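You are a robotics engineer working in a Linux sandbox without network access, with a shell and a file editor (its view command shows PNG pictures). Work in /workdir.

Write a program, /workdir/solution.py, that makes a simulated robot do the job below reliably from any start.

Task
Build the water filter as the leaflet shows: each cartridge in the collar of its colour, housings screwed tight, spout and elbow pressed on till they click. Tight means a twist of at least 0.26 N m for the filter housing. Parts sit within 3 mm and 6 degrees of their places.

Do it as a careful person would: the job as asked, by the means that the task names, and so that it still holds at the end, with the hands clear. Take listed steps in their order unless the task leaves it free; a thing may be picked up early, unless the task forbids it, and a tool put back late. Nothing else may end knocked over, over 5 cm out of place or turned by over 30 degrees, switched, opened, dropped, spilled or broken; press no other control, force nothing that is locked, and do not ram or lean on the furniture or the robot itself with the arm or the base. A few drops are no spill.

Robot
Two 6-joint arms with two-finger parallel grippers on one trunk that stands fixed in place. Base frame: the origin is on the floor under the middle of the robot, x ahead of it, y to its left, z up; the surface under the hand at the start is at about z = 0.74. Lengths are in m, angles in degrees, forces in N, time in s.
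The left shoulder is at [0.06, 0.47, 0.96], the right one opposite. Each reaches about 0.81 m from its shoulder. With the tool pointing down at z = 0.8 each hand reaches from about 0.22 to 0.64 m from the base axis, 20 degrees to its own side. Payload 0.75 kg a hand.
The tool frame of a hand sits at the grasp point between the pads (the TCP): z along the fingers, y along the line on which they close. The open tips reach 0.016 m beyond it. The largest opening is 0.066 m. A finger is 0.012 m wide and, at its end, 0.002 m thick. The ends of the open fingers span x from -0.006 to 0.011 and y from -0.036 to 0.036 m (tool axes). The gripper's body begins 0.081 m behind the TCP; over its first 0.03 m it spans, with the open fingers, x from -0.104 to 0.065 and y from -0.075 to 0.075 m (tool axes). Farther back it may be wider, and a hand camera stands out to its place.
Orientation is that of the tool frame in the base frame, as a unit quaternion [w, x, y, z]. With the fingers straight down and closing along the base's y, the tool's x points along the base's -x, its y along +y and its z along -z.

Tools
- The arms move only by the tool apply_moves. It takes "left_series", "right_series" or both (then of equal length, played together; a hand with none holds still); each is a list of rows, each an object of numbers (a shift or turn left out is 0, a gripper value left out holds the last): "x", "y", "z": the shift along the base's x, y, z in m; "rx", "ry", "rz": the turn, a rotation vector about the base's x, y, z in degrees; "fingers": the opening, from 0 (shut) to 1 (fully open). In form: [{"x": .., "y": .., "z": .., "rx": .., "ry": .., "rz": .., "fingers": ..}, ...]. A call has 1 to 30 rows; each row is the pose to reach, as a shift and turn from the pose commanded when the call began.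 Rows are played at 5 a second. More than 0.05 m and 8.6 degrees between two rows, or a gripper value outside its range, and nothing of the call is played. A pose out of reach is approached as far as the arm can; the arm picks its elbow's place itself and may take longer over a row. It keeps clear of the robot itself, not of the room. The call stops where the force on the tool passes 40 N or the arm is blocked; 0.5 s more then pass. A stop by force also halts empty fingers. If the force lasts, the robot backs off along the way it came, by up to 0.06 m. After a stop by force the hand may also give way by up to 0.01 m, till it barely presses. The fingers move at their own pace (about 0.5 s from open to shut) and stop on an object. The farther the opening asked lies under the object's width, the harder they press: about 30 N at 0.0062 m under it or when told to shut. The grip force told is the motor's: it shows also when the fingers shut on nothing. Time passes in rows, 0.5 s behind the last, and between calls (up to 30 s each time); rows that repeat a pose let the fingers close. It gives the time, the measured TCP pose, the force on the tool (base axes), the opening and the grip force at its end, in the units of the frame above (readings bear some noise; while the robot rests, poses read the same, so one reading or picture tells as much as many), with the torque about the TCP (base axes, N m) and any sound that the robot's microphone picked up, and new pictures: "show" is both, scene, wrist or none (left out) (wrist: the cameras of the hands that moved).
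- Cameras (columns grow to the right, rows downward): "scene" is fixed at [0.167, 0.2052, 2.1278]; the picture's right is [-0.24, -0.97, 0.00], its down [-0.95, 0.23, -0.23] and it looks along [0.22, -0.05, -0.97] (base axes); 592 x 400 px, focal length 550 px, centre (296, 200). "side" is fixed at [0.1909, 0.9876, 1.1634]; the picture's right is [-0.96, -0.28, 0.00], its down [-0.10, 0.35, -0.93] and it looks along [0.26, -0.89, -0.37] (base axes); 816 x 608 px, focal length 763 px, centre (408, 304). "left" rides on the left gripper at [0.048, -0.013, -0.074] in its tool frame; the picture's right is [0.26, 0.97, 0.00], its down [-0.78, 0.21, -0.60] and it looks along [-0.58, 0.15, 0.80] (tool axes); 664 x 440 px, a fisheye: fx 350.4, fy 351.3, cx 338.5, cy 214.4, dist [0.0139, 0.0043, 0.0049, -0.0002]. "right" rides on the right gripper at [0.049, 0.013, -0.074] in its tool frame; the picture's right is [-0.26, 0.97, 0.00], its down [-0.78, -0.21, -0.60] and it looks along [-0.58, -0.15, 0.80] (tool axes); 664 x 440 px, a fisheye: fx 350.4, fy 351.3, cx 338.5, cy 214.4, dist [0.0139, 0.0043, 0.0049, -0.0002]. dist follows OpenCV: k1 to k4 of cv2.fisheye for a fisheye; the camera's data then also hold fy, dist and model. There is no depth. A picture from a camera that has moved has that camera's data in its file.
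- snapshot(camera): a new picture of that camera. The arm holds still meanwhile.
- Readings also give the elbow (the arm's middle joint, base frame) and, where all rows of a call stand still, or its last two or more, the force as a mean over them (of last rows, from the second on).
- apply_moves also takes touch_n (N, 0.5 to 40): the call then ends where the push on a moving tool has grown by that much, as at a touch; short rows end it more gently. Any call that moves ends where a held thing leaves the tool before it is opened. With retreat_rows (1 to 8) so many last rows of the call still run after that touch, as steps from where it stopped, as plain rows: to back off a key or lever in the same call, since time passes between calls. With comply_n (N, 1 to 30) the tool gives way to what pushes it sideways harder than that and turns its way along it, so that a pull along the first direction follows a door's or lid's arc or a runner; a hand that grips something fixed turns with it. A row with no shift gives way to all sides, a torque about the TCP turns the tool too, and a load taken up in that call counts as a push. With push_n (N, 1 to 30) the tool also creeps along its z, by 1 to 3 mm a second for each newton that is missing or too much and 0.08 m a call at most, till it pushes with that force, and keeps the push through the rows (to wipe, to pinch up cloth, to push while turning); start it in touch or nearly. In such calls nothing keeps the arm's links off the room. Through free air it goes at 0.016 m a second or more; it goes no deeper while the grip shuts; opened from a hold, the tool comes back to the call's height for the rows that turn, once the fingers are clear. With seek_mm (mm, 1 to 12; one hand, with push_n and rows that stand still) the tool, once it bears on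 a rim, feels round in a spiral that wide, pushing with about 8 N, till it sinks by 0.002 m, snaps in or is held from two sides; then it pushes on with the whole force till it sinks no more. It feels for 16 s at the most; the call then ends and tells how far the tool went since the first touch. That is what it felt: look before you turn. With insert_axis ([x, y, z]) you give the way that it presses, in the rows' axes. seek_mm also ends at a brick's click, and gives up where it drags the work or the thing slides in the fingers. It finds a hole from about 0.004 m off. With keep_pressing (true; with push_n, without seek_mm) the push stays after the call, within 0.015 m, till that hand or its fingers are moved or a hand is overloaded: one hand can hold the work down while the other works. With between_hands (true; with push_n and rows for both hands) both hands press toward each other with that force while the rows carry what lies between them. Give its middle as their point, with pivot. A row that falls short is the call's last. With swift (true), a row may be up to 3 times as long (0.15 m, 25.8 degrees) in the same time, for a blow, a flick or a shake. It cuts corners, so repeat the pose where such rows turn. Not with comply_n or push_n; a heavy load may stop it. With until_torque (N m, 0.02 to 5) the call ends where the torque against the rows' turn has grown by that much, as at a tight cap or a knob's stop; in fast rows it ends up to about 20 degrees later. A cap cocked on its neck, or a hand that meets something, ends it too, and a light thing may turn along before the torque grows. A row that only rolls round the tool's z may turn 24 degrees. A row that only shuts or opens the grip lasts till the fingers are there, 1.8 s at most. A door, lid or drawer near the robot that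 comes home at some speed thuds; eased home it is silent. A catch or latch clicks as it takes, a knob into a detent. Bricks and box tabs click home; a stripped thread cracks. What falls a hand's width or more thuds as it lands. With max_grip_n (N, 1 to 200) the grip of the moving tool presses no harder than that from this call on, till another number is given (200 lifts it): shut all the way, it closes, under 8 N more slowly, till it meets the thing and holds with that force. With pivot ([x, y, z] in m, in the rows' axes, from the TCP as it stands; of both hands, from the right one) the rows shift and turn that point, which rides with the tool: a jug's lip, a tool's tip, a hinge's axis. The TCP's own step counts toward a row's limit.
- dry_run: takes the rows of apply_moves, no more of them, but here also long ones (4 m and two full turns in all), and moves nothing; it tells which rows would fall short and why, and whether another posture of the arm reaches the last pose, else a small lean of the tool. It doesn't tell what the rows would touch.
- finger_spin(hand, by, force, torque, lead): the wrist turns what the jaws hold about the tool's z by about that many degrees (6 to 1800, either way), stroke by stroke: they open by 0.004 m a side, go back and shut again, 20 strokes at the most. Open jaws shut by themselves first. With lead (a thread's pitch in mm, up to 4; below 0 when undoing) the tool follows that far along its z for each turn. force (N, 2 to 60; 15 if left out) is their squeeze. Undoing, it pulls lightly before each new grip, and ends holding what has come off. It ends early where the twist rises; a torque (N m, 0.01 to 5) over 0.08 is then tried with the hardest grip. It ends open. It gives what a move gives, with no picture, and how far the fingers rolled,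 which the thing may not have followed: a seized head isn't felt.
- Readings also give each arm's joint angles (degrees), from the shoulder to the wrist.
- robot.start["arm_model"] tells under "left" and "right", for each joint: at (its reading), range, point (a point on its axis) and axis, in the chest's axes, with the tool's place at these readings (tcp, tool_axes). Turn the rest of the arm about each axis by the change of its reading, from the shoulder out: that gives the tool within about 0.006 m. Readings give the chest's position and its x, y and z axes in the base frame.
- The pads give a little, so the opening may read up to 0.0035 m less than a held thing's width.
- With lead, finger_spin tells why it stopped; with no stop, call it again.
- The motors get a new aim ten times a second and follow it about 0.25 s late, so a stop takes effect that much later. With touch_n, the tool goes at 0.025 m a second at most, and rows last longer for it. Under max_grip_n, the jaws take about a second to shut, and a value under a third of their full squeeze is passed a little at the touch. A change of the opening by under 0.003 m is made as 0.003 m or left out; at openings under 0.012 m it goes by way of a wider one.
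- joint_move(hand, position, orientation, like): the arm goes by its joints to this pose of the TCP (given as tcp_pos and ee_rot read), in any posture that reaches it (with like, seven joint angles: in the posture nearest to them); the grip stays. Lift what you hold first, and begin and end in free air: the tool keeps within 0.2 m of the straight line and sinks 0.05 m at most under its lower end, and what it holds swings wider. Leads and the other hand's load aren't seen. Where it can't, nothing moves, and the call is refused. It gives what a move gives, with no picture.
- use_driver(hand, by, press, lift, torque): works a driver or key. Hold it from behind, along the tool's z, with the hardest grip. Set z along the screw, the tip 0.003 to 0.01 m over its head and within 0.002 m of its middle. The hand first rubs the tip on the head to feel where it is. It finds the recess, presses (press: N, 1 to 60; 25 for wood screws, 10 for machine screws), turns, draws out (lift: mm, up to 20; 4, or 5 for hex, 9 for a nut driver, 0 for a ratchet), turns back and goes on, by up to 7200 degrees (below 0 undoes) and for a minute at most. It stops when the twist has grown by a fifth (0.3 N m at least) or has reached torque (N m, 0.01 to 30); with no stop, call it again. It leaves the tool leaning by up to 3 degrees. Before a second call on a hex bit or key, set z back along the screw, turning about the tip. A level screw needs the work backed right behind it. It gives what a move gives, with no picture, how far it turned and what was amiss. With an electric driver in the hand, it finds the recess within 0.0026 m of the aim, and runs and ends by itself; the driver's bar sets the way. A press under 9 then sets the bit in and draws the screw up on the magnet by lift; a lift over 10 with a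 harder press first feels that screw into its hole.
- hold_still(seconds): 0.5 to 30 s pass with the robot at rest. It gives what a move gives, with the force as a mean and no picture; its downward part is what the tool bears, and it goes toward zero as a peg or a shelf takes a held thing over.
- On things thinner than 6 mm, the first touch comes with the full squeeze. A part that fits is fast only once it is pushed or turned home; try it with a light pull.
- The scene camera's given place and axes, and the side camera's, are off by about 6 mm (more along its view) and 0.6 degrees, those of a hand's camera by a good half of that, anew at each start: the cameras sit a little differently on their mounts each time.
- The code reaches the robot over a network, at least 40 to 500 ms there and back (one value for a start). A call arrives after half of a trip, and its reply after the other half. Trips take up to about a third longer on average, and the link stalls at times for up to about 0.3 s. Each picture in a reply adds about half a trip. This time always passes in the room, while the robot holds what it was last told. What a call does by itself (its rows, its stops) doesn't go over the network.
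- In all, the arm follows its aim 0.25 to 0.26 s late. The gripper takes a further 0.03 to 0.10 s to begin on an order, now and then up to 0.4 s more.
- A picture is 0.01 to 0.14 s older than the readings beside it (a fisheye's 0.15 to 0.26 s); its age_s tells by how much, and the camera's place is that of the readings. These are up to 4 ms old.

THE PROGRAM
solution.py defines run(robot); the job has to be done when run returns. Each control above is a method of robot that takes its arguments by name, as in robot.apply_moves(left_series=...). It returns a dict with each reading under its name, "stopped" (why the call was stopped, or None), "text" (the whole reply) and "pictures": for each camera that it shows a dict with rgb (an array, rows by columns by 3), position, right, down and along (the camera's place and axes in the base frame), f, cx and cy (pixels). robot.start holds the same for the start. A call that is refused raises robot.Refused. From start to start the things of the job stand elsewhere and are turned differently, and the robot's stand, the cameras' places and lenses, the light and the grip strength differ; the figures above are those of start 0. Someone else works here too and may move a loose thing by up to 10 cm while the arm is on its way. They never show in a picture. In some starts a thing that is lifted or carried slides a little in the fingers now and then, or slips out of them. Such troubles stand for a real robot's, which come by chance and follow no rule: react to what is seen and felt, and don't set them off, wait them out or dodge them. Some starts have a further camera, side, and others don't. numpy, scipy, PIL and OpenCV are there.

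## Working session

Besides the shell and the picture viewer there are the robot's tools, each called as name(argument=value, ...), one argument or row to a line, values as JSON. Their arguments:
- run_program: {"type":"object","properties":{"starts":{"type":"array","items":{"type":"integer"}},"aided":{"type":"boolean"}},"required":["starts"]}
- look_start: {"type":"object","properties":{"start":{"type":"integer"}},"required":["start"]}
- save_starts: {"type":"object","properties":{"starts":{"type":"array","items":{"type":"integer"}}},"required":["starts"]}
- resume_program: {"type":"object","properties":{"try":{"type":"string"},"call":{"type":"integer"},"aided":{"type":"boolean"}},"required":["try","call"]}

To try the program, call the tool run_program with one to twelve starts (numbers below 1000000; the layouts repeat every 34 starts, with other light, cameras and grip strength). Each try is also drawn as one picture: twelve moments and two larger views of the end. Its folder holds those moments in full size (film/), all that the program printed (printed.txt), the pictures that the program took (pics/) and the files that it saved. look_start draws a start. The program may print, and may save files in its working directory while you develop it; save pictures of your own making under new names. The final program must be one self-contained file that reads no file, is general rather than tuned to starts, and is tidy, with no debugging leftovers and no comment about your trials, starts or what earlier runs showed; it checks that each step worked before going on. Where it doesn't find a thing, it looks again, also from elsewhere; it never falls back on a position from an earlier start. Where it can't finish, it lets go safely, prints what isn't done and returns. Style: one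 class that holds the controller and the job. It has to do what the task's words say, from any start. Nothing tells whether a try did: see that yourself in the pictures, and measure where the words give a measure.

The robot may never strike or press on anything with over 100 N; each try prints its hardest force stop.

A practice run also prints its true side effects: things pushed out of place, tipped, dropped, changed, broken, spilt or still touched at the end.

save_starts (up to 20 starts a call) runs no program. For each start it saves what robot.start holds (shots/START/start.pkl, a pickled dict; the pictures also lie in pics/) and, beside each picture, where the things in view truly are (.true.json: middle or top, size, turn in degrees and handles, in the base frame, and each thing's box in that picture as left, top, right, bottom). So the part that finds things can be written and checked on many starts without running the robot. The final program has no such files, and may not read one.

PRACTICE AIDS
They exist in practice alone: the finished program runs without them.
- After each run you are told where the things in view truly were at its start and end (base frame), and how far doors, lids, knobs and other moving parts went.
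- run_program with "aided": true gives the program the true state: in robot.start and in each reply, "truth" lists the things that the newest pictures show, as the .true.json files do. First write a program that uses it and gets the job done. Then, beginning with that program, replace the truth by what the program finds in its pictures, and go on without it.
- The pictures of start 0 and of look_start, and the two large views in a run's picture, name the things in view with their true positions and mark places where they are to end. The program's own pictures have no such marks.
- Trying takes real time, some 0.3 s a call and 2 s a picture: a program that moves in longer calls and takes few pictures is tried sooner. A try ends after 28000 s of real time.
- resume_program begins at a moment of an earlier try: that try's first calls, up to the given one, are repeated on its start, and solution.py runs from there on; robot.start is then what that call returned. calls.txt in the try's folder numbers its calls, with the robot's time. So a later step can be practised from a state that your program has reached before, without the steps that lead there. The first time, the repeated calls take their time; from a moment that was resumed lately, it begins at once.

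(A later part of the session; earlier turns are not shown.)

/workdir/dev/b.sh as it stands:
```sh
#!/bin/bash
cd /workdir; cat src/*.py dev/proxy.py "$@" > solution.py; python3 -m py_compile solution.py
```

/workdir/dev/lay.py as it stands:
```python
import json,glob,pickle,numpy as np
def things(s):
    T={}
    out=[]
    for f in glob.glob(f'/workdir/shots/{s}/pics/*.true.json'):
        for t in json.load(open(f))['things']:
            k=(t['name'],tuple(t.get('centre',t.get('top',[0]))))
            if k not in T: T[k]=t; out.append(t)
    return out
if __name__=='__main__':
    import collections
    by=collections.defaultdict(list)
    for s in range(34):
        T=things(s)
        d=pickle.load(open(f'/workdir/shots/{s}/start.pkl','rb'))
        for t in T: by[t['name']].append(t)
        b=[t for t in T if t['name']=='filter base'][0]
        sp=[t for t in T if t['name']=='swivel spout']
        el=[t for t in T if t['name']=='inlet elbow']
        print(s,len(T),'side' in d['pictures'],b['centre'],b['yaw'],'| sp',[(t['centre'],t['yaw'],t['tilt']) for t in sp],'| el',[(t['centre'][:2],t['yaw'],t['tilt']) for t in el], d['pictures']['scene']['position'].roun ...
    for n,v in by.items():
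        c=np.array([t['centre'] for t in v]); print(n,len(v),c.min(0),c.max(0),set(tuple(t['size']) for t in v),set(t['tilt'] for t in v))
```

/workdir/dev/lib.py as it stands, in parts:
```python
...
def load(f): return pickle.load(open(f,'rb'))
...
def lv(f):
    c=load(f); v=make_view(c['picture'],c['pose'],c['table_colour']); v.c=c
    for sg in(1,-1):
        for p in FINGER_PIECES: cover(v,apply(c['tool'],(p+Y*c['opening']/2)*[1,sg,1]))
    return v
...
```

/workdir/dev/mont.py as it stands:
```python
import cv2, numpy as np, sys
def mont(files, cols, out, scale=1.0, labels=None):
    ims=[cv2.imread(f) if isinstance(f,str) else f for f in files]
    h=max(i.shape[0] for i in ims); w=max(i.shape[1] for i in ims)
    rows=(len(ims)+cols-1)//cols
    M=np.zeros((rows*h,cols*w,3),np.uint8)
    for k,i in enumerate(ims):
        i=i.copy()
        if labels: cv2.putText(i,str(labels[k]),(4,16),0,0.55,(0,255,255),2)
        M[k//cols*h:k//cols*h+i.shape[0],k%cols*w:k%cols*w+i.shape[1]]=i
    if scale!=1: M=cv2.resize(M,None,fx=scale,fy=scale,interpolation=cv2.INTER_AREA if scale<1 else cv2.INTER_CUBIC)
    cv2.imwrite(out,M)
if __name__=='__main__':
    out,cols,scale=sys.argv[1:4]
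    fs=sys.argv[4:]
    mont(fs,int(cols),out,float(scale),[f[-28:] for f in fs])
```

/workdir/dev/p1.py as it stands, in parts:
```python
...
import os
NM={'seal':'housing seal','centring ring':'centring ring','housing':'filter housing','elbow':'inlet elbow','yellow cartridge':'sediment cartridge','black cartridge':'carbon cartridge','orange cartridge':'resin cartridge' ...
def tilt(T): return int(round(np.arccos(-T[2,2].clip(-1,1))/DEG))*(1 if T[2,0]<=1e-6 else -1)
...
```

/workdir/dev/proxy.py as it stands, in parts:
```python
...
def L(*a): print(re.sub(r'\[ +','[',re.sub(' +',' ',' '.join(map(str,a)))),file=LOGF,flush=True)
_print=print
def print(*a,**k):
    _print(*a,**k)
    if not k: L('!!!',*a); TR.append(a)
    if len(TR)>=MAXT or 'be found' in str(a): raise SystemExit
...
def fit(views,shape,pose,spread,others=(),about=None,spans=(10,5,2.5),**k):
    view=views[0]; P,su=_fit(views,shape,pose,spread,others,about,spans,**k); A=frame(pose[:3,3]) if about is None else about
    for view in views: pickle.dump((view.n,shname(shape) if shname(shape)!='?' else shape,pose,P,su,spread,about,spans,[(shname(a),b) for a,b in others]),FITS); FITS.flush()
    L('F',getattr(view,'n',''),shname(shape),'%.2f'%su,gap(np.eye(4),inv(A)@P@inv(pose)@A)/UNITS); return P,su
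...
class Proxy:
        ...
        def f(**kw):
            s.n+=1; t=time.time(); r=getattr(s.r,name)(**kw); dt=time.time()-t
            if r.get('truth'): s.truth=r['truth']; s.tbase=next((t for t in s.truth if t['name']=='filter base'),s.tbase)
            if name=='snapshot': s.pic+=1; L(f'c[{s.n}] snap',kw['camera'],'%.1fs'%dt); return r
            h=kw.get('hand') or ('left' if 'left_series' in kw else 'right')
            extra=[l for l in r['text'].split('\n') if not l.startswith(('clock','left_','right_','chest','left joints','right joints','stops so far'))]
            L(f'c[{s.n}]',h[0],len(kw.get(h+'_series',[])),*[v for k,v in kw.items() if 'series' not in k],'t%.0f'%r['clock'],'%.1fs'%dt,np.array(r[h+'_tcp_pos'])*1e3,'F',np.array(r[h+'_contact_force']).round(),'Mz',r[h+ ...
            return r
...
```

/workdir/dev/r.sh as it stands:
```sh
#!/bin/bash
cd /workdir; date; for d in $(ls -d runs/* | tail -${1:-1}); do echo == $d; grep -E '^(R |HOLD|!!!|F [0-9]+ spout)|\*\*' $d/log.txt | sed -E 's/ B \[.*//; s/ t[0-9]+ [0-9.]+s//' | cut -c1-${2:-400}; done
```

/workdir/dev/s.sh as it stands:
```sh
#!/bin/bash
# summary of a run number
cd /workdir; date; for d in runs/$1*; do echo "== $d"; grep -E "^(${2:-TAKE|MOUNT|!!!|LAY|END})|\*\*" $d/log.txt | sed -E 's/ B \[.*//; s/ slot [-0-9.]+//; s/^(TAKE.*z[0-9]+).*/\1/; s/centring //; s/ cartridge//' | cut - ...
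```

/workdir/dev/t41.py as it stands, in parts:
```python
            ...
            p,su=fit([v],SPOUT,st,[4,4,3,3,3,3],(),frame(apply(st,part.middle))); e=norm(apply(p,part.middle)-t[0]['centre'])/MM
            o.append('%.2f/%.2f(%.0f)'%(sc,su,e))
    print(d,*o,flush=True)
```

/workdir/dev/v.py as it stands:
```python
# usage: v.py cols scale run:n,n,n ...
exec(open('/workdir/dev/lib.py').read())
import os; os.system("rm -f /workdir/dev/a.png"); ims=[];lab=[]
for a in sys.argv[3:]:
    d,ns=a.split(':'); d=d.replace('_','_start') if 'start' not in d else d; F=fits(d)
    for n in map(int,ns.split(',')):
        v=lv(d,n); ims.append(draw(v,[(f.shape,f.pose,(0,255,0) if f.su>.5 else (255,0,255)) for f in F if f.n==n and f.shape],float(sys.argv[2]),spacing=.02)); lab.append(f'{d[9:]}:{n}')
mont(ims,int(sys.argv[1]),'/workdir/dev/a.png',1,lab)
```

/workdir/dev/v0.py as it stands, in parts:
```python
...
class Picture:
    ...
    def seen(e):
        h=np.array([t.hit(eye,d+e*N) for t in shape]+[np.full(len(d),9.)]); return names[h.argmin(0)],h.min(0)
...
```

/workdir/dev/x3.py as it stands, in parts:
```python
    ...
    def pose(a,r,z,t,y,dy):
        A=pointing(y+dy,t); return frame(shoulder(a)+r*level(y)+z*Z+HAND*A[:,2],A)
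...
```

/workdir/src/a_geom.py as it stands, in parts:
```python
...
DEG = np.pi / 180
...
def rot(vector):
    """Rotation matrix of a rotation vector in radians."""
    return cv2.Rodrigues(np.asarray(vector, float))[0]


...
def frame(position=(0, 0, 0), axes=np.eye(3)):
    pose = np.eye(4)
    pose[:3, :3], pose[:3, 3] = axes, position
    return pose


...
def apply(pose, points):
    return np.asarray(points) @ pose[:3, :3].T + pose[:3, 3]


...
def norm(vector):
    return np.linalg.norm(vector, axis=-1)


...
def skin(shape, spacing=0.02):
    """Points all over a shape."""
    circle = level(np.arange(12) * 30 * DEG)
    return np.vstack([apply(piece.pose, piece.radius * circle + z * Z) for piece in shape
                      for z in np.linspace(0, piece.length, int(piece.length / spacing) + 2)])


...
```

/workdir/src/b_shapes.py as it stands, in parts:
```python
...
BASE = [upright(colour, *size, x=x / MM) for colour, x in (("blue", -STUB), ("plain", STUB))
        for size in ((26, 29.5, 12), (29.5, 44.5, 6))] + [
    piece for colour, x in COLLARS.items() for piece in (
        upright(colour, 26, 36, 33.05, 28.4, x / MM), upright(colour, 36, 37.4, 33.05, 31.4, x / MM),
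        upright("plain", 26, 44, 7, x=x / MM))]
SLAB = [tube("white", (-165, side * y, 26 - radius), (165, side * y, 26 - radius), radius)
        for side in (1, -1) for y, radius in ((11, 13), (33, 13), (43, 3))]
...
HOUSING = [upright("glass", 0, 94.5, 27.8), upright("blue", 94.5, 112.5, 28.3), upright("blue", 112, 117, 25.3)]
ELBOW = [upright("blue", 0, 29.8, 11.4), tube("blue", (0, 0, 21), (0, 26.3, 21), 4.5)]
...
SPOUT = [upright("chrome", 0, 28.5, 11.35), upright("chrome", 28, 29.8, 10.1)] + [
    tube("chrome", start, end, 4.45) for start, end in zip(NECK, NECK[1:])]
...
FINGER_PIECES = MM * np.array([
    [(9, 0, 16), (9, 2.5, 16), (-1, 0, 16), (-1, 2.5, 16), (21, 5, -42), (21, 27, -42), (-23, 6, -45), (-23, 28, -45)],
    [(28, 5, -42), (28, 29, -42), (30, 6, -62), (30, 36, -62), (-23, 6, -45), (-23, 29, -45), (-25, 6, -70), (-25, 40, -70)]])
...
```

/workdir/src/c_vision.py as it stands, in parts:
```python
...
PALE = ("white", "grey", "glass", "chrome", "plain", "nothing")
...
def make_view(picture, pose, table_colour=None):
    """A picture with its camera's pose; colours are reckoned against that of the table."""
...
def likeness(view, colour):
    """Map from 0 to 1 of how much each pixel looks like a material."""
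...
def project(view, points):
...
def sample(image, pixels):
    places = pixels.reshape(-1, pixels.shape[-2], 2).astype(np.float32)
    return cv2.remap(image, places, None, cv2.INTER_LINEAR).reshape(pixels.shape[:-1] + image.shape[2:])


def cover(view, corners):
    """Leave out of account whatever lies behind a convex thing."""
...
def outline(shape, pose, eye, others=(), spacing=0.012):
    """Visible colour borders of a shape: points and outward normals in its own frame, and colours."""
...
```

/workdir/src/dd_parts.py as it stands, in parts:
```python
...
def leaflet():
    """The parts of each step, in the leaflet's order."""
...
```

```bash
cd /workdir && dev/s.sh 042_start16 'TAKE|TOOK|HOLD|MOUNT|!!!|LAY|END' 150 | tail -n +16 | head -40; echo; dev/s.sh 042_start13 'TAKE spout|MOUNT spout|!!!|LAY|END' 130 | grep -v "stopped in row" | head -50
```

```text
MOUNT seal True [1. -0.3 -1.3 -0.5 -1.7 45.4] true [0.7 -0.1] foot 26 yaw 169 tilt 0 err [0.2 -0.2 -1.3]
TAKE ring left tilt -12 z8
TOOK w44.6 true [30.4 -106.8] foot 0 yaw 77 tilt 0 err [1.6 -0.9 0.6]
LAY [250. 260. 740.]
HOLD ring tilt 0.7 true [-132.3 -128. ] foot 20 yaw 78 tilt 0 err [0.2 0.2 -1.7]
TAKE orange left tilt 12 z90
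TOOK w39.6 true [-301.2 -19.2] foot 0 yaw 104 tilt 0 err [0.1 1.7 -1.2]
HOLD orange tilt 0.4 true [0.5 -1.8] foot 58 yaw 100 tilt 1 err [-0. -0.1 -0.2]
MOUNT orange True [-0.1 0.4 -1.4 0.6 -0.1 45.2] true [-0.6 -0.9] foot 26 yaw 101 tilt 0 err [0.6 0.8 -0.9]
TAKE yellow left tilt -0 z90
TOOK w38.7 true [-241.7 143.3] foot 0 yaw 272 tilt 0 err [0.2 2.2 -1.6]
HOLD yellow tilt 0.4 true [0.9 -2.1] foot 61 yaw -33 tilt 0 err [0.7 -0.6 -0.3]
MOUNT yellow False [0.5 0.6 1.4 0.1 -0.4 60. ] true [79.8 -192.9] foot -25 yaw 126 tilt 99 err [-79.6 193.3 75.9]
c[200] l 6 t428 3.8s [288.8 174.7 951.6] F [6. -6. 0.] Mz 0.11 w65.7/0 ** heard: thud
MOUNT yellow False [0. 1.8 1.3 0.1 -0.3 60.2] true [75.9 -263.5] foot -701 yaw -4 tilt 158 err [-76.1 265.1 723.8]
!!! Trying again: the yellow isn't in its place.
MOUNT yellow True [0. 0.2 -0.6 2.1 -1.7 60.1] true [75.9 -263.5] foot -701 yaw -4 tilt 158 err [-76.3 261.3 721.9]
TAKE black left tilt 12 z90
TOOK w39.6 true [-185.1 188.6] foot 0 yaw 194 tilt 1 err [0.2 -0.4 -1.7]
HOLD black tilt 1.1 true [-2. -0.2] foot 59 yaw 159 tilt 1 err [1. -0.1 -0.1]
MOUNT black True [0.3 0.3 -0.5 0.5 -0.1 45.3] true [0. 0.] foot 26 yaw 159 tilt 0 err [0.4 -0.2 0. ]
TAKE ring left tilt -12 z8
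TOOK w44.3 true [-50.5 -126. ] foot 0 yaw 77 tilt 0 err [0.6 -0.3 0.5]
HOLD ring tilt 0.2 true [1.5 2. ] foot 152 yaw 13 tilt 0 err [0.3 -0.5 -0.4]
MOUNT ring False [-0.4 -0.4 1.3 -0.1 0.3 45. ] true [1.6 1. ] foot 29 yaw 16 tilt 22 err [-1.9 -1.3 88.3]
MOUNT ring False [-0.4 0.9 1.3 -0.1 0.3 45.1] true [1.6 1. ] foot 29 yaw 16 tilt 22 err [-2. -0.1 88.3]
!!! Trying again: the ring isn't in its place.
MOUNT ring False [0.1 -0.3 1.1 -0. 0.3 44.9] true [1.6 1. ] foot 29 yaw 16 tilt 22 err [-1.4 -1.3 88.1]
!!! Trying again: a ring can't be found.
END real 946

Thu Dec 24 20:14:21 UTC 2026
== runs/042_start13
!!! Trying again: the ring has shifted.
LAY [330. 20. 740.]
LAY [330. 60. 740.]
!!! Trying again: the housing isn't in the fingers.
TAKE spout right tilt 27 z80
LAY [305.4 -137.9 752.8]
MOUNT spout False [104.4 -147.9 -17.6 -130.5 0.1 123.9] true [24. -120.] foot -7 yaw 1 tilt 93 err [2.6 -3.3 -0.6]
TAKE spout right tilt 46 z21
c[550] r 3 6 4 [0, 0, -1] t1222 16.2s [457.3 -39.2 795.2] F [-6. -4. 1.] Mz -0.03 w22.2/25 ** the right tool went since the first 
MOUNT spout True [-1.1 -0.4 -0.1 0.2 -2. -149.2] true [-16. 25.] foot 28 yaw 214 tilt 3 err [1.5 -2.4 -0.8]
TAKE spout right tilt 24 z153
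MOUNT spout True [-0. -0.5 0.6 -0.5 -0. 95.1] true [28. 4.] foot 28 yaw 97 tilt 3 err [-4. -1.9 0.7]
TAKE spout right tilt 14 z153
MOUNT spout True [-0.7 -0.4 1.2 3.1 0.8 0.9] true [1. -29.] foot 28 yaw 0 tilt 3 err [-0.2 -0.1 -0.3]
TAKE spout right tilt 15 z122
c[608] r 2 t1324 4.5s [451.5 -30.4 885.2] F [-1. -1. 13.] Mz -0.06 w8.6/25 ** heard: snap
MOUNT spout True [-0.5 -0.5 -0.8 0.3 -0.3 -4.9] true [-3. -25.] foot 30 yaw -6 tilt 0 err [-0. -0.3 -1. ]
TAKE spout right tilt 12 z122
MOUNT spout True [-0.2 -0.7 -1. 0.1 -0.4 -4.9] true [-3. -25.] foot 30 yaw -6 tilt 0 err [0.1 -0.2 -1.1]
TAKE spout right tilt 12 z122
MOUNT spout True [-0.1 -0.6 -0.2 0.3 -0.4 -5.6] true [-3. -25.] foot 30 yaw -6 tilt 0 err [-0.1 -0.5 -0.4]
TAKE spout right tilt 12 z122
MOUNT spout True [0.1 -0.6 -1.3 0.2 -0.3 -5.3] true [-3. -25.] foot 30 yaw -6 tilt 0 err [0.4 -0.3 -1.4]
TAKE spout right tilt 12 z122
MOUNT spout True [-0.1 -0.6 -1.3 0.2 -0.4 -5. ] true [-3. -25.] foot 30 yaw -6 tilt 0 err [0.2 -0.4 -1.5]
TAKE spout right tilt 12 z122
MOUNT spout True [-0.5 -0.8 -1.2 0.2 -0.2 -5. ] true [-3. -25.] foot 30 yaw -6 tilt 0 err [0. -0.5 -1.3]
!!! Trying again: the spout doesn't click home.
TAKE spout right tilt 12 z122
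MOUNT spout True [-0.3 -0.6 -0. 0.2 -0.4 -5.3] true [-3. -25.] foot 30 yaw -6 tilt 0 err [-0. -0.3 -0.1]
TAKE spout right tilt 12 z122
MOUNT spout True [-0.5 -0.8 -0.2 -0.1 -0.3 -5.2] true [-3. -25.] foot 30 yaw -6 tilt 0 err [-0.1 -0.1 -0.2]
TAKE spout right tilt 12 z122
MOUNT spout True [-0.8 -0.3 -1.5 0.3 -0.2 -4.6] true [-2. -25.] foot 30 yaw -6 tilt 0 err [-1. -0.2 -1.7]
TAKE spout right tilt 12 z122
MOUNT spout True [0. -0.6 -0. 0.1 -0.4 -5.2] true [-3. -25.] foot 30 yaw -6 tilt 0 err [0.2 -0.2 -0.1]
TAKE spout right tilt 12 z122
MOUNT spout True [-0.6 -0.9 -1.4 0. -0.3 -4.6] true [-3. -25.] foot 30 yaw -6 tilt 0 err [0.1 -0.4 -1.4]
TAKE spout right tilt 12 z122
MOUNT spout True [-0.7 -0.2 -1.3 0.4 -0. -5.3] true [-2. -25.] foot 30 yaw -6 tilt 0 err [-1. -0.2 -1.5]
TAKE spout right tilt 12 z122
MOUNT spout True [-0.5 -1.1 -0.9 -0. -0.3 -5. ] true [-2. -25.] foot 30 yaw -6 tilt 0 err [-1.1 -0.5 -0.9]
TAKE spout right tilt 12 z122
MOUNT spout True [-0.2 -0.5 0.5 0.1 -0.3 -5.5] true [-2. -25.] foot 30 yaw -6 tilt 0 err [-0.9 -0. 0.4]
TAKE spout right tilt 12 z122
MOUNT spout True [-0.2 -0.6 -1.1 0.3 -0.3 -5.2] true [-2. -25.] foot 30 yaw -6 tilt 0 err [-0.8 -0.4 -1.3]
!!! Trying again: the spout doesn't click home.
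TAKE spout right tilt 12 z122
```

```bash
cd /workdir && awk '/^c\[178\]/,/^c\[203\]/' runs/042_start16/log.txt | grep -v "^F 19[79] yellow\|^F 20[1] yellow" | cut -c1-250 | sed -E 's/ B \[.*//'; grep "^F 203" runs/042_start16/log.txt | head -12; cd dev; grep "snap" ../runs/042_start16/log.txt | awk -F'[][]' '$2>170 && $2<206{printf "%s ",$2}'
```

```text
c[178] l 5 t394 2.1s [541.4 416.5 841.5] F [2. -1. 3.] Mz 0.1 w61.6/0
c[179] l 1 t395 1.1s [539.1 418.2 837.8] F [-2. 0. 3.] Mz 0.03 w61.6/0
c[180] l 1 t396 1.0s [539.3 418.4 837.6] F [-2. -1. 2.] Mz 0.11 w61.6/0
c[181] l 1 t397 1.1s [539.1 418.9 836.4] F [-7. 1. 2.] Mz 0.13 w61.6/0
c[182] l 3 t399 2.0s [540.6 418.4 837.7] F [5. -1. 1.] Mz 0.13 w61.6/0
go 5 [0.4 -0.1 -1.2 -0.1 0.2 0.2]
c[183] l 1 200 t401 2.6s [540.7 418.7 837.5] F [8. -1. 4.] Mz 0.06 w38.7/24
TOOK w38.7 true [-241.7 143.3] foot 0 yaw 272 tilt 0 err [0.2 2.2 -1.6]
c[184] l 23 t406 11.7s [376.3 188.6 900.1] F [2. -0. 3.] Mz -0.11 w38.7/24
c[185] snap left 2.3s
F 185 yellow 0.98 [1. -0.1 0.1 0.1 -0.2 0. ]
F 185 ? 0.85 [1.1 0.4 -0.4 0. -0. -0.1]
HOLD yellow cartridge tilt 0.4 true [0.9 -2.1] foot 61 yaw -33 tilt 0 err [0.7 -0.6 -0.3]
c[186] l 3 t408 3.3s [379.2 188.6 889.5] F [0. -1. 3.] Mz 0.14 w38.7/24
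c[187] l 1 t409 2.0s [379.6 188.6 886.6] F [0. -1. 3.] Mz 0.12 w38.7/24
c[188] l 1 t410 1.9s [377.7 190.3 883.9] F [-2. 1. 2.] Mz 0.1 w38.7/24
c[189] l 1 t411 2.0s [379.5 189.5 883.8] F [-0. -0. 2.] Mz 0.11 w38.7/24
c[190] l 3 t413 2.6s [379.8 189.7 886. ] F [1. -1. 0.] Mz 0.0 w38.7/24
c[191] l 1 t414 1.8s [379.8 189.8 885.9] F [0. -0. 2.] Mz 0.01 w38.7/24
c[192] l 1 t415 1.7s [379.7 189.8 885.7] F [-0. 0. 0.] Mz 0.03 w38.7/24
c[193] l 1 t416 1.7s [379.7 189.9 885.6] F [0. 0. 2.] Mz 0.02 w38.7/24
c[194] l 3 t417 2.5s [379.2 188.9 887.2] F [3. -3. 1.] Mz 0.11 w38.7/24
go 9 [0.2 -0.4 0.7 -0.1 0. 0.5]
c[195] l 6 t419 4.2s [379.4 189.1 876.4] F [1. -1. 3.] Mz 0.07 w38.7/24
c[196] l 4 t420 3.9s [379.7 189.3 866.1] F [1. -1. 3.] Mz -0.13 w38.7/24
c[197] l 1 200 t422 2.9s [379.6 189.3 865.9] F [1. -1. 3.] Mz -0.15 w65.7/0
c[198] l 11 t425 8.0s [380.9 188.7 918.6] F [-0. 1. -5.] Mz 0.12 w65.7/0
c[199] snap left 2.4s
F 199 ? 0.89 [0.5 0. -0.2 0. -0. 0. ]
MOUNT yellow cartridge False [0.5 0.6 1.4 0.1 -0.4 60. ] true [79.8 -192.9] foot -25 yaw 126 tilt 99 err [-79.6 193.3 75.9]
c[200] l 6 t428 3.8s [288.8 174.7 951.6] F [6. -6. 0.] Mz 0.11 w65.7/0 ** heard: thud
c[201] snap left 2.3s
F 201 ? 0.90 [-0.5 -0.1 0.1 0. -0. -0. ]
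c[202] l 24 t434 8.9s [379.9 216.6 964.8] F [-4. 2. -1.] Mz 0.1 w65.7/0
c[203] snap left 2.4s
F 203 ? 0.84 [-1. -0.3 -0. -0. -0. -0.1]
F 203 yellow 0.00 [-0. -0. -0. 0. 0. 0.]
F 203 yellow 0.00 [0. -0. -0. 0. 0. 0.]
F 203 yellow 0.00 [0. 0. -0. 0. 0. 0.]
F 203 yellow 0.00 [0. -0. -0. 0. 0. 0.]
F 203 yellow 0.00 [0. -0. 0. 0. 0. 0.]
F 203 yellow 0.00 [-0. 0. 0. 0. 0. 0.]
F 203 yellow 0.00 [-0. -0. 0. 0. 0. 0.]
F 203 yellow 0.00 [0. -0. 0. 0. 0. 0.]
F 203 yellow 0.00 [-0. -0. 0. 0. 0. 0.]
175 177 185 199 201 203 205 
```

```bash
cd /workdir/dev && python3 v.py 2 0.8 042_16:185,199,201,205; grep "^F 205" ../runs/042_start16/log.txt | head -12; sed -n '196,200p' ../runs/042_start16/calls.txt | cut -c1-900; ls ../runs/042_start16/film
```

```text
F 205 ? 0.93 [1.4 0.4 0.2 -0. 0. 0.1]
F 205 yellow 0.50 [-2.2 0.6 -0.6 -0.6 -2.5 -0. ]
F 205 yellow 0.41 [0.7 0.4 0.6 -0.2 -0.2 0. ]
F 205 yellow 0.46 [-2.3 -0.2 -2. 1.3 -2.3 0. ]
F 205 yellow 0.46 [-2.6 0.9 -1.7 -1. -1.6 0. ]
F 205 yellow 0.57 [-1.6 0.5 -1.8 -0.5 0.1 0. ]
F 205 yellow 0.56 [-1.5 1.4 -2.4 -0.1 -0.5 -0. ]
F 205 yellow 0.44 [-0.6 0.8 -1.6 -1. -0.9 -0. ]
F 205 yellow 0.44 [-3. 2.9 -3.6 -1.4 -1.7 -0. ]
F 205 yellow 0.43 [0.6 -0.4 0.9 0.1 -1.1 -0. ]
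196 420.5 s apply_moves
197 421.7 s apply_moves
198 424.8 s apply_moves
199 425.1 s snapshot
200 427.5 s apply_moves
00_0s.png
01_27s.png
02_54s.png
03_91s.png
04_117s.png
05_152s.png
06_200s.png
07_259s.png
08_323s.png
09_422s.png
10_519s.png
11_638s.png
```

View /workdir/dev/a.png

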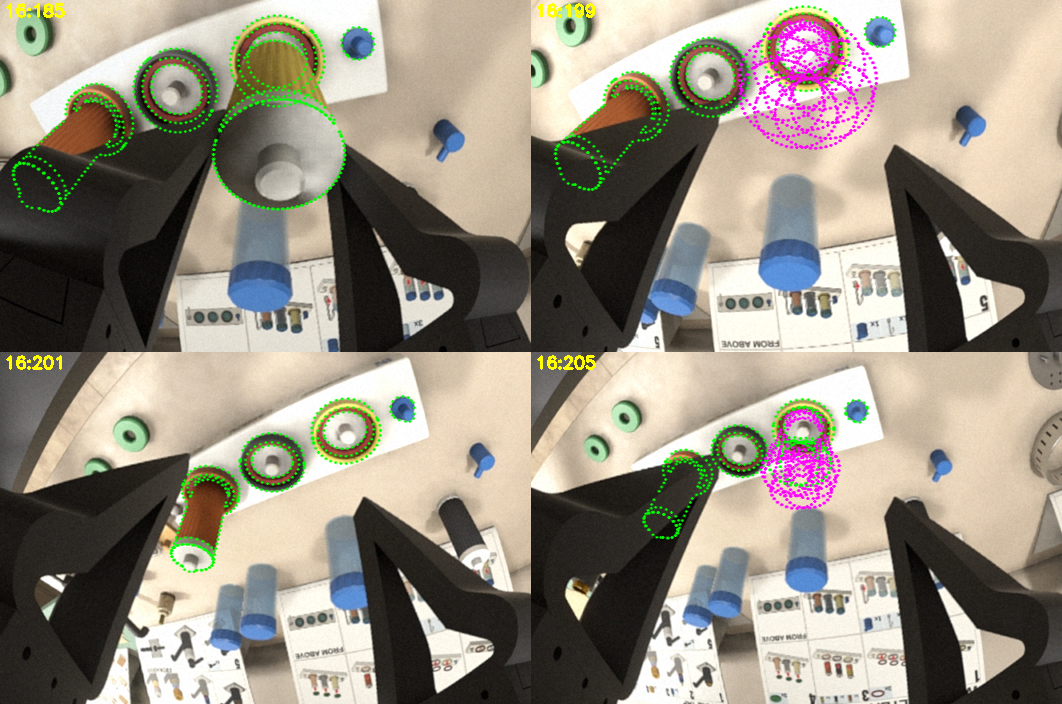

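```bash
cd /workdir/dev && python3 -c "
import cv2
a=cv2.imread('../runs/042_start16/film/09_422s.png'); print(a.shape); cv2.imwrite('a.png',a)"; grep -h "^TOOK" -B25 ../runs/04[12]*/log.txt ../runs/03[0-3]*/log.txt 2>/dev/null| grep -E "^TAKE (yellow|black|orange)|^TOOK w(3[6-9]|4[0-3])" | awk '/^TAKE/{printf "%s t%s ",substr($2,1,1),$8} /^TOOK/{printf "%s; ",$2}'
```

```text
(400, 640, 3)
o t24 w39.8; y t12 w39.0; b t24 w38.5; o t12 w39.9; b t12 b t12 w39.3; y t12 w38.9; y t0 w39.0; b t-0 w38.8; o t24 w39.8; b t12 w38.9; o t12 w39.5; y t24 w39.2; b t12 w39.4; y t24 w39.4; o t24 w39.7; o t12 w39.6; y t-0 w38.7; b t12 w39.6; b t0 w38.9; y t0 w38.6; o t24 w39.5; o t12 w38.6; y t12 w38.3; b t12 w39.0; b t12 w39.1; y t0 w39.1; o t12 w39.8; 
```

View /workdir/dev/a.png

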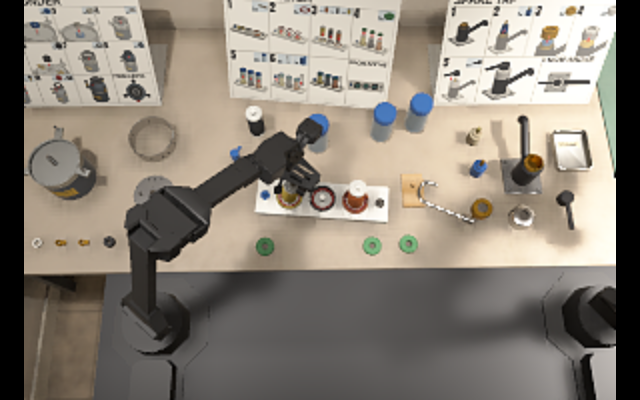

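```bash
cd /workdir && cat > dev/x7.py <<'E'
def run(robot):
    def T(tag):
        r=robot.snapshot(camera='left'); cv2.imwrite(f'x_{tag}.png',r['pictures']['left']['rgb'][...,::-1])
        t=[t for t in r['truth'] if t['name']=='sediment cartridge']
        L('R',tag,*[(x['centre'],x['foot_top_z'],x['tilt']) for x in t])
    def M(rows,**k):
        r=robot.apply_moves(left_series=rows,**k); L('R  ',np.array(r['left_tcp_pos'])*1e3,r['left_contact_force'],r['left_grip_width'],r['left_grip_force'])
    T('0'); M([{'fingers':1.0}],max_grip_n=200); T('1')
    q=Rotation.from_quat(np.roll(robot.start['left_ee_rot'],-1)).as_matrix()[:,1]
    sh=lambda d:[dict(x=float(q[0]*d),y=float(q[1]*d))]*2
    M(sh(.008)); T('2'); M(sh(-.016)); T('3'); M(sh(.008)); T('4')
    for k in range(3): M([dict(z=.008)]*2); T(str(5+k))
E
dev/b.sh dev/x7.py
```

```text
(no output)
```

resume_program(
  try="042_start16",
  call=196,
  aided=true,
)

```text
start 16: the program ran to its end; ended at 433 s after 15 calls; force stops 0; side effects: none; picture: runs/043_start16/film.png
truly, at the start (base frame, m): filter base middle [0.37, 0.113, 0.763], turned -95.0 degrees; housing seal middle [0.259, 0.307, 0.743], turned -79.0 degrees; sediment cartridge middle [0.541, 0.423, 0.795], turned 177.0 degrees; centring ring middle [0.261, 0.091, 0.746], turned -18.0 degrees; housing seal middle [0.241, 0.175, 0.743], turned 155.0 degrees; carbon cartridge middle [0.574, 0.281, 0.795], turned 98.0 degrees; centring ring middle [0.254, -0.007, 0.746], turned 50.0 degrees; housing seal middle [0.262, 0.395, 0.743], turned 138.0 degrees; resin cartridge middle [0.371, 0.333, 0.795], turned 9.0 degrees; centring ring middle [0.257, -0.097, 0.746], turned -55.0 degrees; filter housing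 middle [0.535, 0.123, 0.798], turned 112.0 degrees; filter housing middle [0.564, -0.044, 0.798], turned -130.0 degrees; filter housing middle [0.589, -0.137, 0.798], turned -163.0 degrees; inlet elbow middle [0.504, 0.332, 0.755], turned -126.0 degrees; swivel spout middle [0.366, -0.198, 0.752], turned 90.0 degrees; spout holder middle [0.398, -0.118, 0.751], turned -90.0 degrees
truly, at the end (base frame, m): filter base middle [0.37, 0.113, 0.763], turned -95.0 degrees; housing seal middle [0.37, 0.113, 0.769], turned -65.0 degrees; sediment cartridge middle [0.377, 0.195, 0.821], turned -127.0 degrees; centring ring middle [0.256, 0.256, 0.746], turned -18.0 degrees; housing seal middle [0.363, 0.032, 0.769], turned -163.0 degrees; carbon cartridge middle [0.574, 0.281, 0.795], turned 98.0 degrees; centring ring middle [0.254, -0.007, 0.746], turned 50.0 degrees; housing seal middle [0.377, 0.194, 0.769], turned 74.0 degrees; resin cartridge middle [0.362, 0.032, 0.821], turned 6.0 degrees; centring ring middle [0.257, -0.097, 0.746], turned -55.0 degrees; filter housing middle [0.535, 0.123, 0.798], turned 112.0 degrees; filter housing middle [0.564, -0.044, 0.798], turned -130.0 degrees; filter housing middle [0.589, -0.137, 0.798], turned -163.0 degrees; inlet elbow middle [0.504, 0.332, 0.755], turned -126.0 degrees; swivel spout middle [0.366, -0.198, 0.752], turned 90.0 degrees; tall thumb nut middle [0.278, 0.483, 0.775], turned -90.0 degrees
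```

```bash
cd /workdir && dev/r.sh; cat > dev/xm.py <<'E'
import cv2,glob,sys,numpy as np
d=sorted(glob.glob('/workdir/runs/*'))[-1]; fs=sorted(glob.glob(d+'/x_*.png'))
if len(sys.argv)>1: fs=[f for f in fs if f.split('x_')[-1][:-4] in sys.argv[1:]]
im=[cv2.putText(cv2.imread(f)[0:330,160:540].copy(),f.split('x_')[-1][:-4],(5,20),0,.7,(0,255,255),2) for f in fs]
while len(im)%3: im.append(im[0]*0)
cv2.imwrite('/workdir/dev/a.png',np.vstack([np.hstack(im[i:i+3]) for i in range(0,len(im),3)]))
E
python3 dev/xm.py 0 1 2 3 4 7
```

```text
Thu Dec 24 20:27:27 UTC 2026
== runs/043_start16
R 0 ([0.378, 0.194, 0.824], [0.768, 0.879], 0)
R [379.4 188.9 866. ] [0.6, -0.2, 2.1] 0.0657 0.0
R 1 ([0.374, 0.189, 0.826], [0.768, 0.885], 9)
R [383.3 195.2 864.4] [2.4, -2.2, 2.1] 0.0657 0.0
R 2 ([0.376, 0.192, 0.823], [0.766, 0.88], 4)
R [373.5 187.1 863.1] [-6.1, 5.8, 0.0] 0.0657 0.1
R 3 ([0.377, 0.195, 0.821], [0.766, 0.877], 0)
R [376.7 190.1 862.8] [-3.5, 2.4, 1.1] 0.0657 0.1
R 4 ([0.377, 0.195, 0.821], [0.766, 0.877], 0)
R [374.4 192. 863.6] [-2.4, 1.3, -2.9] 0.0657 0.0
R 5 ([0.377, 0.195, 0.821], [0.766, 0.877], 0)
R [374.3 191.9 869. ] [-0.4, -1.1, -5.5] 0.0657 0.1
R 6 ([0.377, 0.195, 0.821], [0.766, 0.877], 0)
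R [374.7 191.8 876.8] [-1.9, -0.1, -5.2] 0.0657 0.0
R 7 ([0.377, 0.195, 0.821], [0.766, 0.877], 0)
```

View /workdir/dev/a.png

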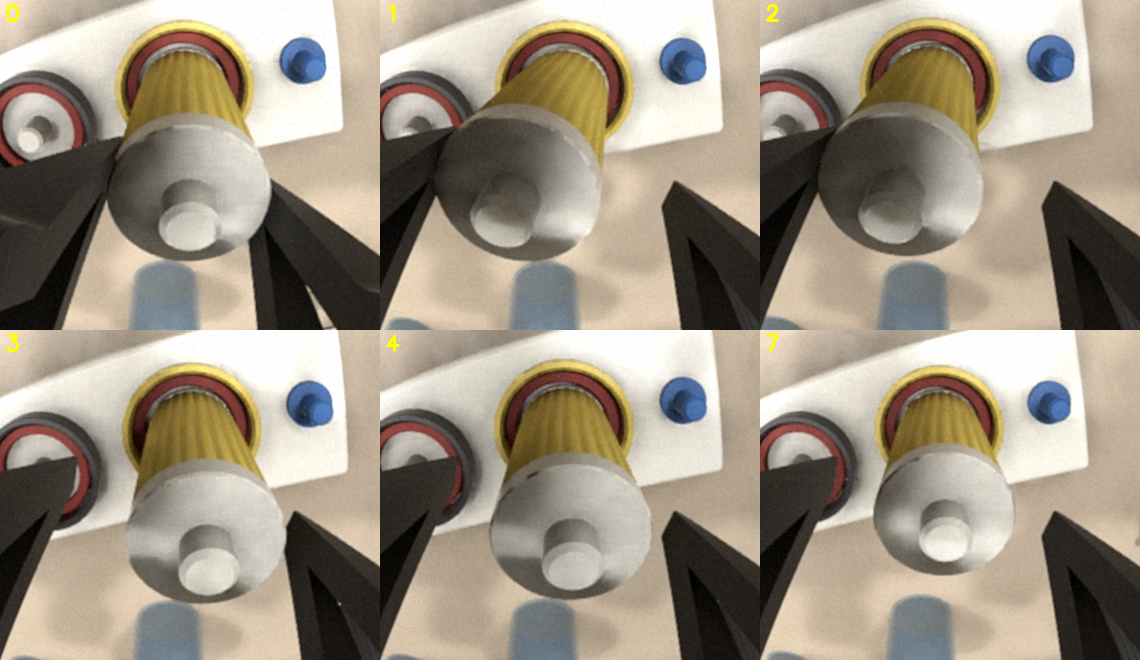

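```bash
cd /workdir && cat > dev/x7.py <<'E'
def run(robot):
    p0=np.array(robot.start['left_tcp_pos']); q=Rotation.from_quat(np.roll(robot.start['left_ee_rot'],-1)).as_matrix()[:,1]; S={}
    def T(tag):
        r=robot.snapshot(camera='left')
        t=[t for t in r['truth'] if t['name']=='sediment cartridge']
        L('R',tag,S.get('m'),*[(x['centre'],x['foot_top_z'][0],x['tilt']) for x in t]); return t[0]['tilt']
    def M(rows,**k):
        r=robot.apply_moves(left_series=rows,**k); d=np.array(r['left_tcp_pos'])-p0; S['m']='t%.1f y%.1f z%.1f w%.1f'%(r['clock'],d@q*1e3,d[2]*1e3,r['left_grip_width']*1e3); return r
    sh=lambda d:[dict(x=float(q[0]*d),y=float(q[1]*d))]*2
    M([{'fingers':1.0}],max_grip_n=200); T('open')
    for k in range(3): M([{}]*12); T('wait')
    n=0
    for k in range(6):
        M(sh(-.002)); n+=1
        if T('side')<2: break
    M(sh(.002*n))
    for k,g in enumerate((200,200,200,12,12,200)):
        r=M([{'fingers':0.}],max_grip_n=g); w=r['left_grip_width']; M([{}]*15); M([{'fingers':1.0}],max_grip_n=200)
        if T('regrip %d %.4f'%(g,w))>3: M(sh(-.01)+sh(0)); T('freed')
E
dev/b.sh dev/x7.py
```

```text
(no output)
```

resume_program(
  try="042_start16",
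  call=196,
  aided=true,
)

```text
start 16: the program ran to its end; ended at 480 s after 35 calls; force stops 0; side effects: none; picture: runs/044_start16/film.png
truly, at the start (base frame, m): filter base middle [0.37, 0.113, 0.763], turned -95.0 degrees; housing seal middle [0.259, 0.307, 0.743], turned -79.0 degrees; sediment cartridge middle [0.541, 0.423, 0.795], turned 177.0 degrees; centring ring middle [0.261, 0.091, 0.746], turned -18.0 degrees; housing seal middle [0.241, 0.175, 0.743], turned 155.0 degrees; carbon cartridge middle [0.574, 0.281, 0.795], turned 98.0 degrees; centring ring middle [0.254, -0.007, 0.746], turned 50.0 degrees; housing seal middle [0.262, 0.395, 0.743], turned 138.0 degrees; resin cartridge middle [0.371, 0.333, 0.795], turned 9.0 degrees; centring ring middle [0.257, -0.097, 0.746], turned -55.0 degrees; filter housing middle [0.535, 0.123, 0.798], turned 112.0 degrees; filter housing middle [0.564, -0.044, 0.798], turned -130.0 degrees; filter housing middle [0.589, -0.137, 0.798], turned -163.0 degrees; inlet elbow middle [0.504, 0.332, 0.755], turned -126.0 degrees; swivel spout middle [0.366, -0.198, 0.752], turned 90.0 degrees; spout holder middle [0.398, -0.118, 0.751], turned -90.0 degrees
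truly, at the end (base frame, m): filter base middle [0.37, 0.113, 0.763], turned -95.0 degrees; housing seal middle [0.37, 0.113, 0.769], turned -65.0 degrees; sediment cartridge middle [0.377, 0.196, 0.821], turned -127.0 degrees; centring ring middle [0.256, 0.256, 0.746], turned -18.0 degrees; housing seal middle [0.363, 0.032, 0.769], turned -163.0 degrees; carbon cartridge middle [0.574, 0.281, 0.795], turned 98.0 degrees; centring ring middle [0.254, -0.007, 0.746], turned 50.0 degrees; housing seal middle [0.377, 0.194, 0.769], turned 74.0 degrees; resin cartridge middle [0.362, 0.032, 0.821], turned 6.0 degrees; centring ring middle [0.257, -0.097, 0.746], turned -55.0 degrees; filter housing middle [0.535, 0.123, 0.798], turned 112.0 degrees; filter housing middle [0.564, -0.044, 0.798], turned -130.0 degrees; filter housing middle [0.589, -0.137, 0.798], turned -163.0 degrees; inlet elbow middle [0.504, 0.332, 0.755], turned -126.0 degrees; swivel spout middle [0.366, -0.198, 0.752], turned 90.0 degrees; tall thumb nut middle [0.278, 0.483, 0.775], turned -90.0 degrees
```

```bash
cd /workdir && dev/r.sh
```

```text
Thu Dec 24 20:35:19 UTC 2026
== runs/044_start16
R open t421.7 y-0.0 z-0.2 w65.7 ([0.374, 0.189, 0.826], 0.768, 9)
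R wait t425.4 y0.3 z-1.0 w65.7 ([0.377, 0.195, 0.821], 0.766, 0)
R wait t429.0 y0.4 z-1.5 w65.7 ([0.377, 0.195, 0.821], 0.766, 0)
R wait t432.6 y0.7 z-1.8 w65.7 ([0.377, 0.195, 0.821], 0.766, 0)
R side t434.2 y0.7 z-1.9 w65.7 ([0.377, 0.195, 0.821], 0.766, 0)
R regrip 200 0.0387 t442.5 y1.1 z-3.0 w65.8 ([0.378, 0.195, 0.821], 0.766, 0)
R regrip 200 0.0387 t449.6 y0.4 z-2.9 w65.7 ([0.378, 0.195, 0.821], 0.766, 0)
R regrip 200 0.0387 t456.7 y0.9 z-3.1 w65.7 ([0.378, 0.195, 0.821], 0.766, 0)
R regrip 12 0.0390 t464.3 y1.0 z-3.2 w66.0 ([0.378, 0.196, 0.821], 0.766, 0)
R regrip 12 0.0390 t471.9 y1.4 z-3.3 w66.0 ([0.378, 0.195, 0.821], 0.766, 0)
R regrip 200 0.0387 t479.1 y1.2 z-3.2 w65.7 ([0.377, 0.196, 0.821], 0.766, 0)
```

```bash
cd /workdir/dev && cat lib.py | head -40; cat > t45.py <<'E'
from lib import *
import glob,collections
NM={'seal':'housing seal','centring ring':'centring ring','housing':'filter housing','elbow':'inlet elbow','yellow cartridge':'sediment cartridge','black cartridge':'carbon cartridge','orange cartridge':'resin cartridge'}
def fill(view,shape,pose,others=()):
    points,normals,colours=outline(shape,pose,view.pose[:3,3],others)
    keep=~np.isin(colours,PALE)
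    if not keep.any(): return np.nan
    px=project(view,apply(pose,points[keep]-0.001*normals[keep])); seen=sample(view.open,px)
    return (seen*sample(likeness(view,colours[keep][0]),px)).sum()/max(seen.sum(),1)
parts=[p for p in sum(leaflet(),[]) if p.shape is not SPOUT and p.shape is not ELBOW]
R=collections.defaultdict(list)
for f in sorted(glob.glob('../runs/04[12]_start1[2456]/v*.pkl'))[::2]:
    d=pickle.load(open(f,'rb')); B=[t for t in d['truth'] if t['name']=='filter base']
    if not B or int(f[-7:-4])<25: continue
    p=d['picture']; p['rgb']=cv2.imdecode(p['rgb'],1); v=make_view(p,d['pose'],d['table_colour'])
    for side,piece in itertools.product((1,-1),FINGER_PIECES): cover(v,apply(d['tool'],(piece+Y*d['opening']/2)*[1,side,1]))
    if d['opening']<0.059: continue
    W=frame([*B[0]['centre'][:2],.74],rot(B[0]['yaw']*DEG*Z))
    there={id(q):any(t['name']==NM[q.name] and norm(apply(W,q.middle+[q.slot,0,q.seat])-t['centre'])<.008 for t in d['truth']) for q in parts}
    for q in parts:
        seat=d['base']@frame([q.slot,0,q.seat])
        if q.shape is not HOUSING and any(there[id(o)] and o.slot==q.slot and parts.index(o)>parts.index(q) for o in parts): continue
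        if sample(v.open,project(v,apply(seat,skin(q.shape)))).mean()<.9 or norm(v.pose[:3,3]-seat[:3,3])>.36: continue
        oth=[(BASE+SLAB,d['base'])]+[(o.shape,d['base']@frame([o.slot,0,o.seat])) for o in parts if there[id(o)] and o is not q]
        P,s=fit([v],q.shape,seat,np.repeat((2,2,q.slack,0),[2,1,2,1]),oth,frame(apply(seat,q.middle)))
        R[q.name,there[id(q)]].append((s,fill(v,q.shape,P,oth)))
for k in sorted(R):
    a=np.array(R[k]); o=np.argsort(a[:,0]*(1 if k[1] else -1))[:4]; o2=np.argsort(a[:,1]*(1 if k[1] else -1))[:3]
    print(k,len(a),' '.join('%.2f/%.2f'%tuple(x) for x in a[o]),'|',' '.join('%.2f/%.2f'%tuple(x) for x in a[o2]))
E
time python3 t45.py
```

```text
import glob,pickle,sys,time,json
sys.path.insert(0,'/workdir/dev')
for _f in sorted(glob.glob('/workdir/src/*.py')): exec(compile(open(_f).read(),_f,'exec'))
from mont import mont
from lay import things
from scipy.optimize import least_squares
np.set_printoptions(precision=2,suppress=True,linewidth=200)
def load(f): return pickle.load(open(f,'rb'))
def draw(v,items,z=2,crop=None,spacing=.012):
    im=cv2.resize(v.picture['rgb'][...,::-1],None,fx=z,fy=z,interpolation=cv2.INTER_CUBIC); U=[]
    for it in items:
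        uv=project(v,apply(it[1],outline(it[0],it[1],v.pose[:3,3],spacing=spacing)[0])); U.append(uv)
        for u in uv: cv2.circle(im,tuple((((u+.5)*z-.5)*16).round().clip(-1e6,1e6).astype(int).tolist()),12,it[2] if len(it)>2 else (0,255,0),-1,cv2.LINE_AA,4)
    if crop:
        u=U[0]; c=(u.min(0)+u.max(0))/2*z; im=cv2.warpAffine(im,np.float32([[1,0,round(crop[0]/2-c[0])],[0,1,round(crop[1]/2-c[1])]]),crop)
    return im
SH={'housing seal':SEAL,'centring ring':RING,'filter housing':HOUSING,'inlet elbow':ELBOW,'sediment cartridge':CARTRIDGES['yellow'],'carbon cartridge':CARTRIDGES['black'],'resin cartridge':CARTRIDGES['orange'],'filter base':BASE}
def tpose(t):
    T=frame([*t['centre'][:2],.74],rot(t['yaw']*DEG*Z))
    return T@frame([0,-.0075,0]) if 'elbow' in t['name'] else T

def spose(t,flip):
    return None
def lv(f):
    c=load(f); v=make_view(c['picture'],c['pose'],c['table_colour']); v.c=c
    for sg in(1,-1):
        for p in FINGER_PIECES: cover(v,apply(c['tool'],(p+Y*c['opening']/2)*[1,sg,1]))
    return v
def tp(t):
    T=frame([*t['centre'][:2],t['centre'][2]-t['size'][2]/2],rot(t['yaw']*DEG*Z))
    return T@frame([0,-.0075,0]) if 'elbow' in t['name'] else T
SN=dict(BASE=BASE,seal=SEAL,ring=RING,housing=HOUSING,elbow=ELBOW,spout=SPOUT,**CARTRIDGES)
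def lv(d,n=None):
    c=load(d if n is None else f'/workdir/runs/{d}/v{n:03d}.pkl'); p=c['picture']
    if p['rgb'].ndim<3: p['rgb']=cv2.imdecode(p['rgb'],1)
    v=make_view(p,c['pose'],c['table_colour']); v.c=c; v.n=n
    for sg in(1,-1):
        for q in FINGER_PIECES: cover(v,apply(c['tool'],(q+Y*c['opening']/2)*[1,sg,1]))
    return v
def fits(d):
('black cartridge', False) 5 0.39/0.00 0.37/0.03 0.31/0.01 0.27/0.02 | 0.37/0.03 0.27/0.02 0.31/0.01
('black cartridge', True) 6 0.84/0.86 0.87/0.89 0.89/0.75 0.92/0.84 | 0.89/0.75 0.96/0.83 0.92/0.84
('centring ring', False) 31 0.14/0.12 0.00/0.00 0.00/0.00 0.00/0.00 | 0.14/0.12 0.00/0.00 0.00/0.00
('centring ring', True) 15 0.83/0.98 0.91/0.65 0.92/0.72 0.92/0.68 | 1.00/0.49 1.00/0.49 0.96/0.56
('housing', False) 36 0.45/0.19 0.42/0.24 0.38/0.17 0.38/0.23 | 0.18/0.27 0.42/0.24 0.38/0.23
('housing', True) 30 0.90/0.72 0.90/0.82 0.90/0.70 0.90/0.76 | 0.94/0.58 0.98/0.69 0.96/0.69
('orange cartridge', False) 2 0.32/0.03 0.00/0.00 | 0.32/0.03 0.00/0.00
('orange cartridge', True) 4 0.93/0.64 0.93/0.64 0.94/0.57 0.97/0.63 | 0.94/0.57 0.97/0.63 0.93/0.64
('seal', False) 11 0.00/0.00 0.00/0.00 0.00/0.00 0.00/0.00 | 0.00/0.05 0.00/0.02 0.00/0.00
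('seal', True) 9 0.32/0.35 0.37/0.32 0.49/0.31 0.81/0.83 | 0.49/0.31 0.37/0.32 0.32/0.35
('yellow cartridge', False) 8 0.49/0.00 0.34/0.00 0.00/0.00 0.00/0.00 | 0.34/0.00 0.00/0.00 0.00/0.00
('yellow cartridge', True) 1 0.96/0.79 | 0.96/0.79
real	0m11.858s
user	0m10.898s
sys	0m0.370s
```

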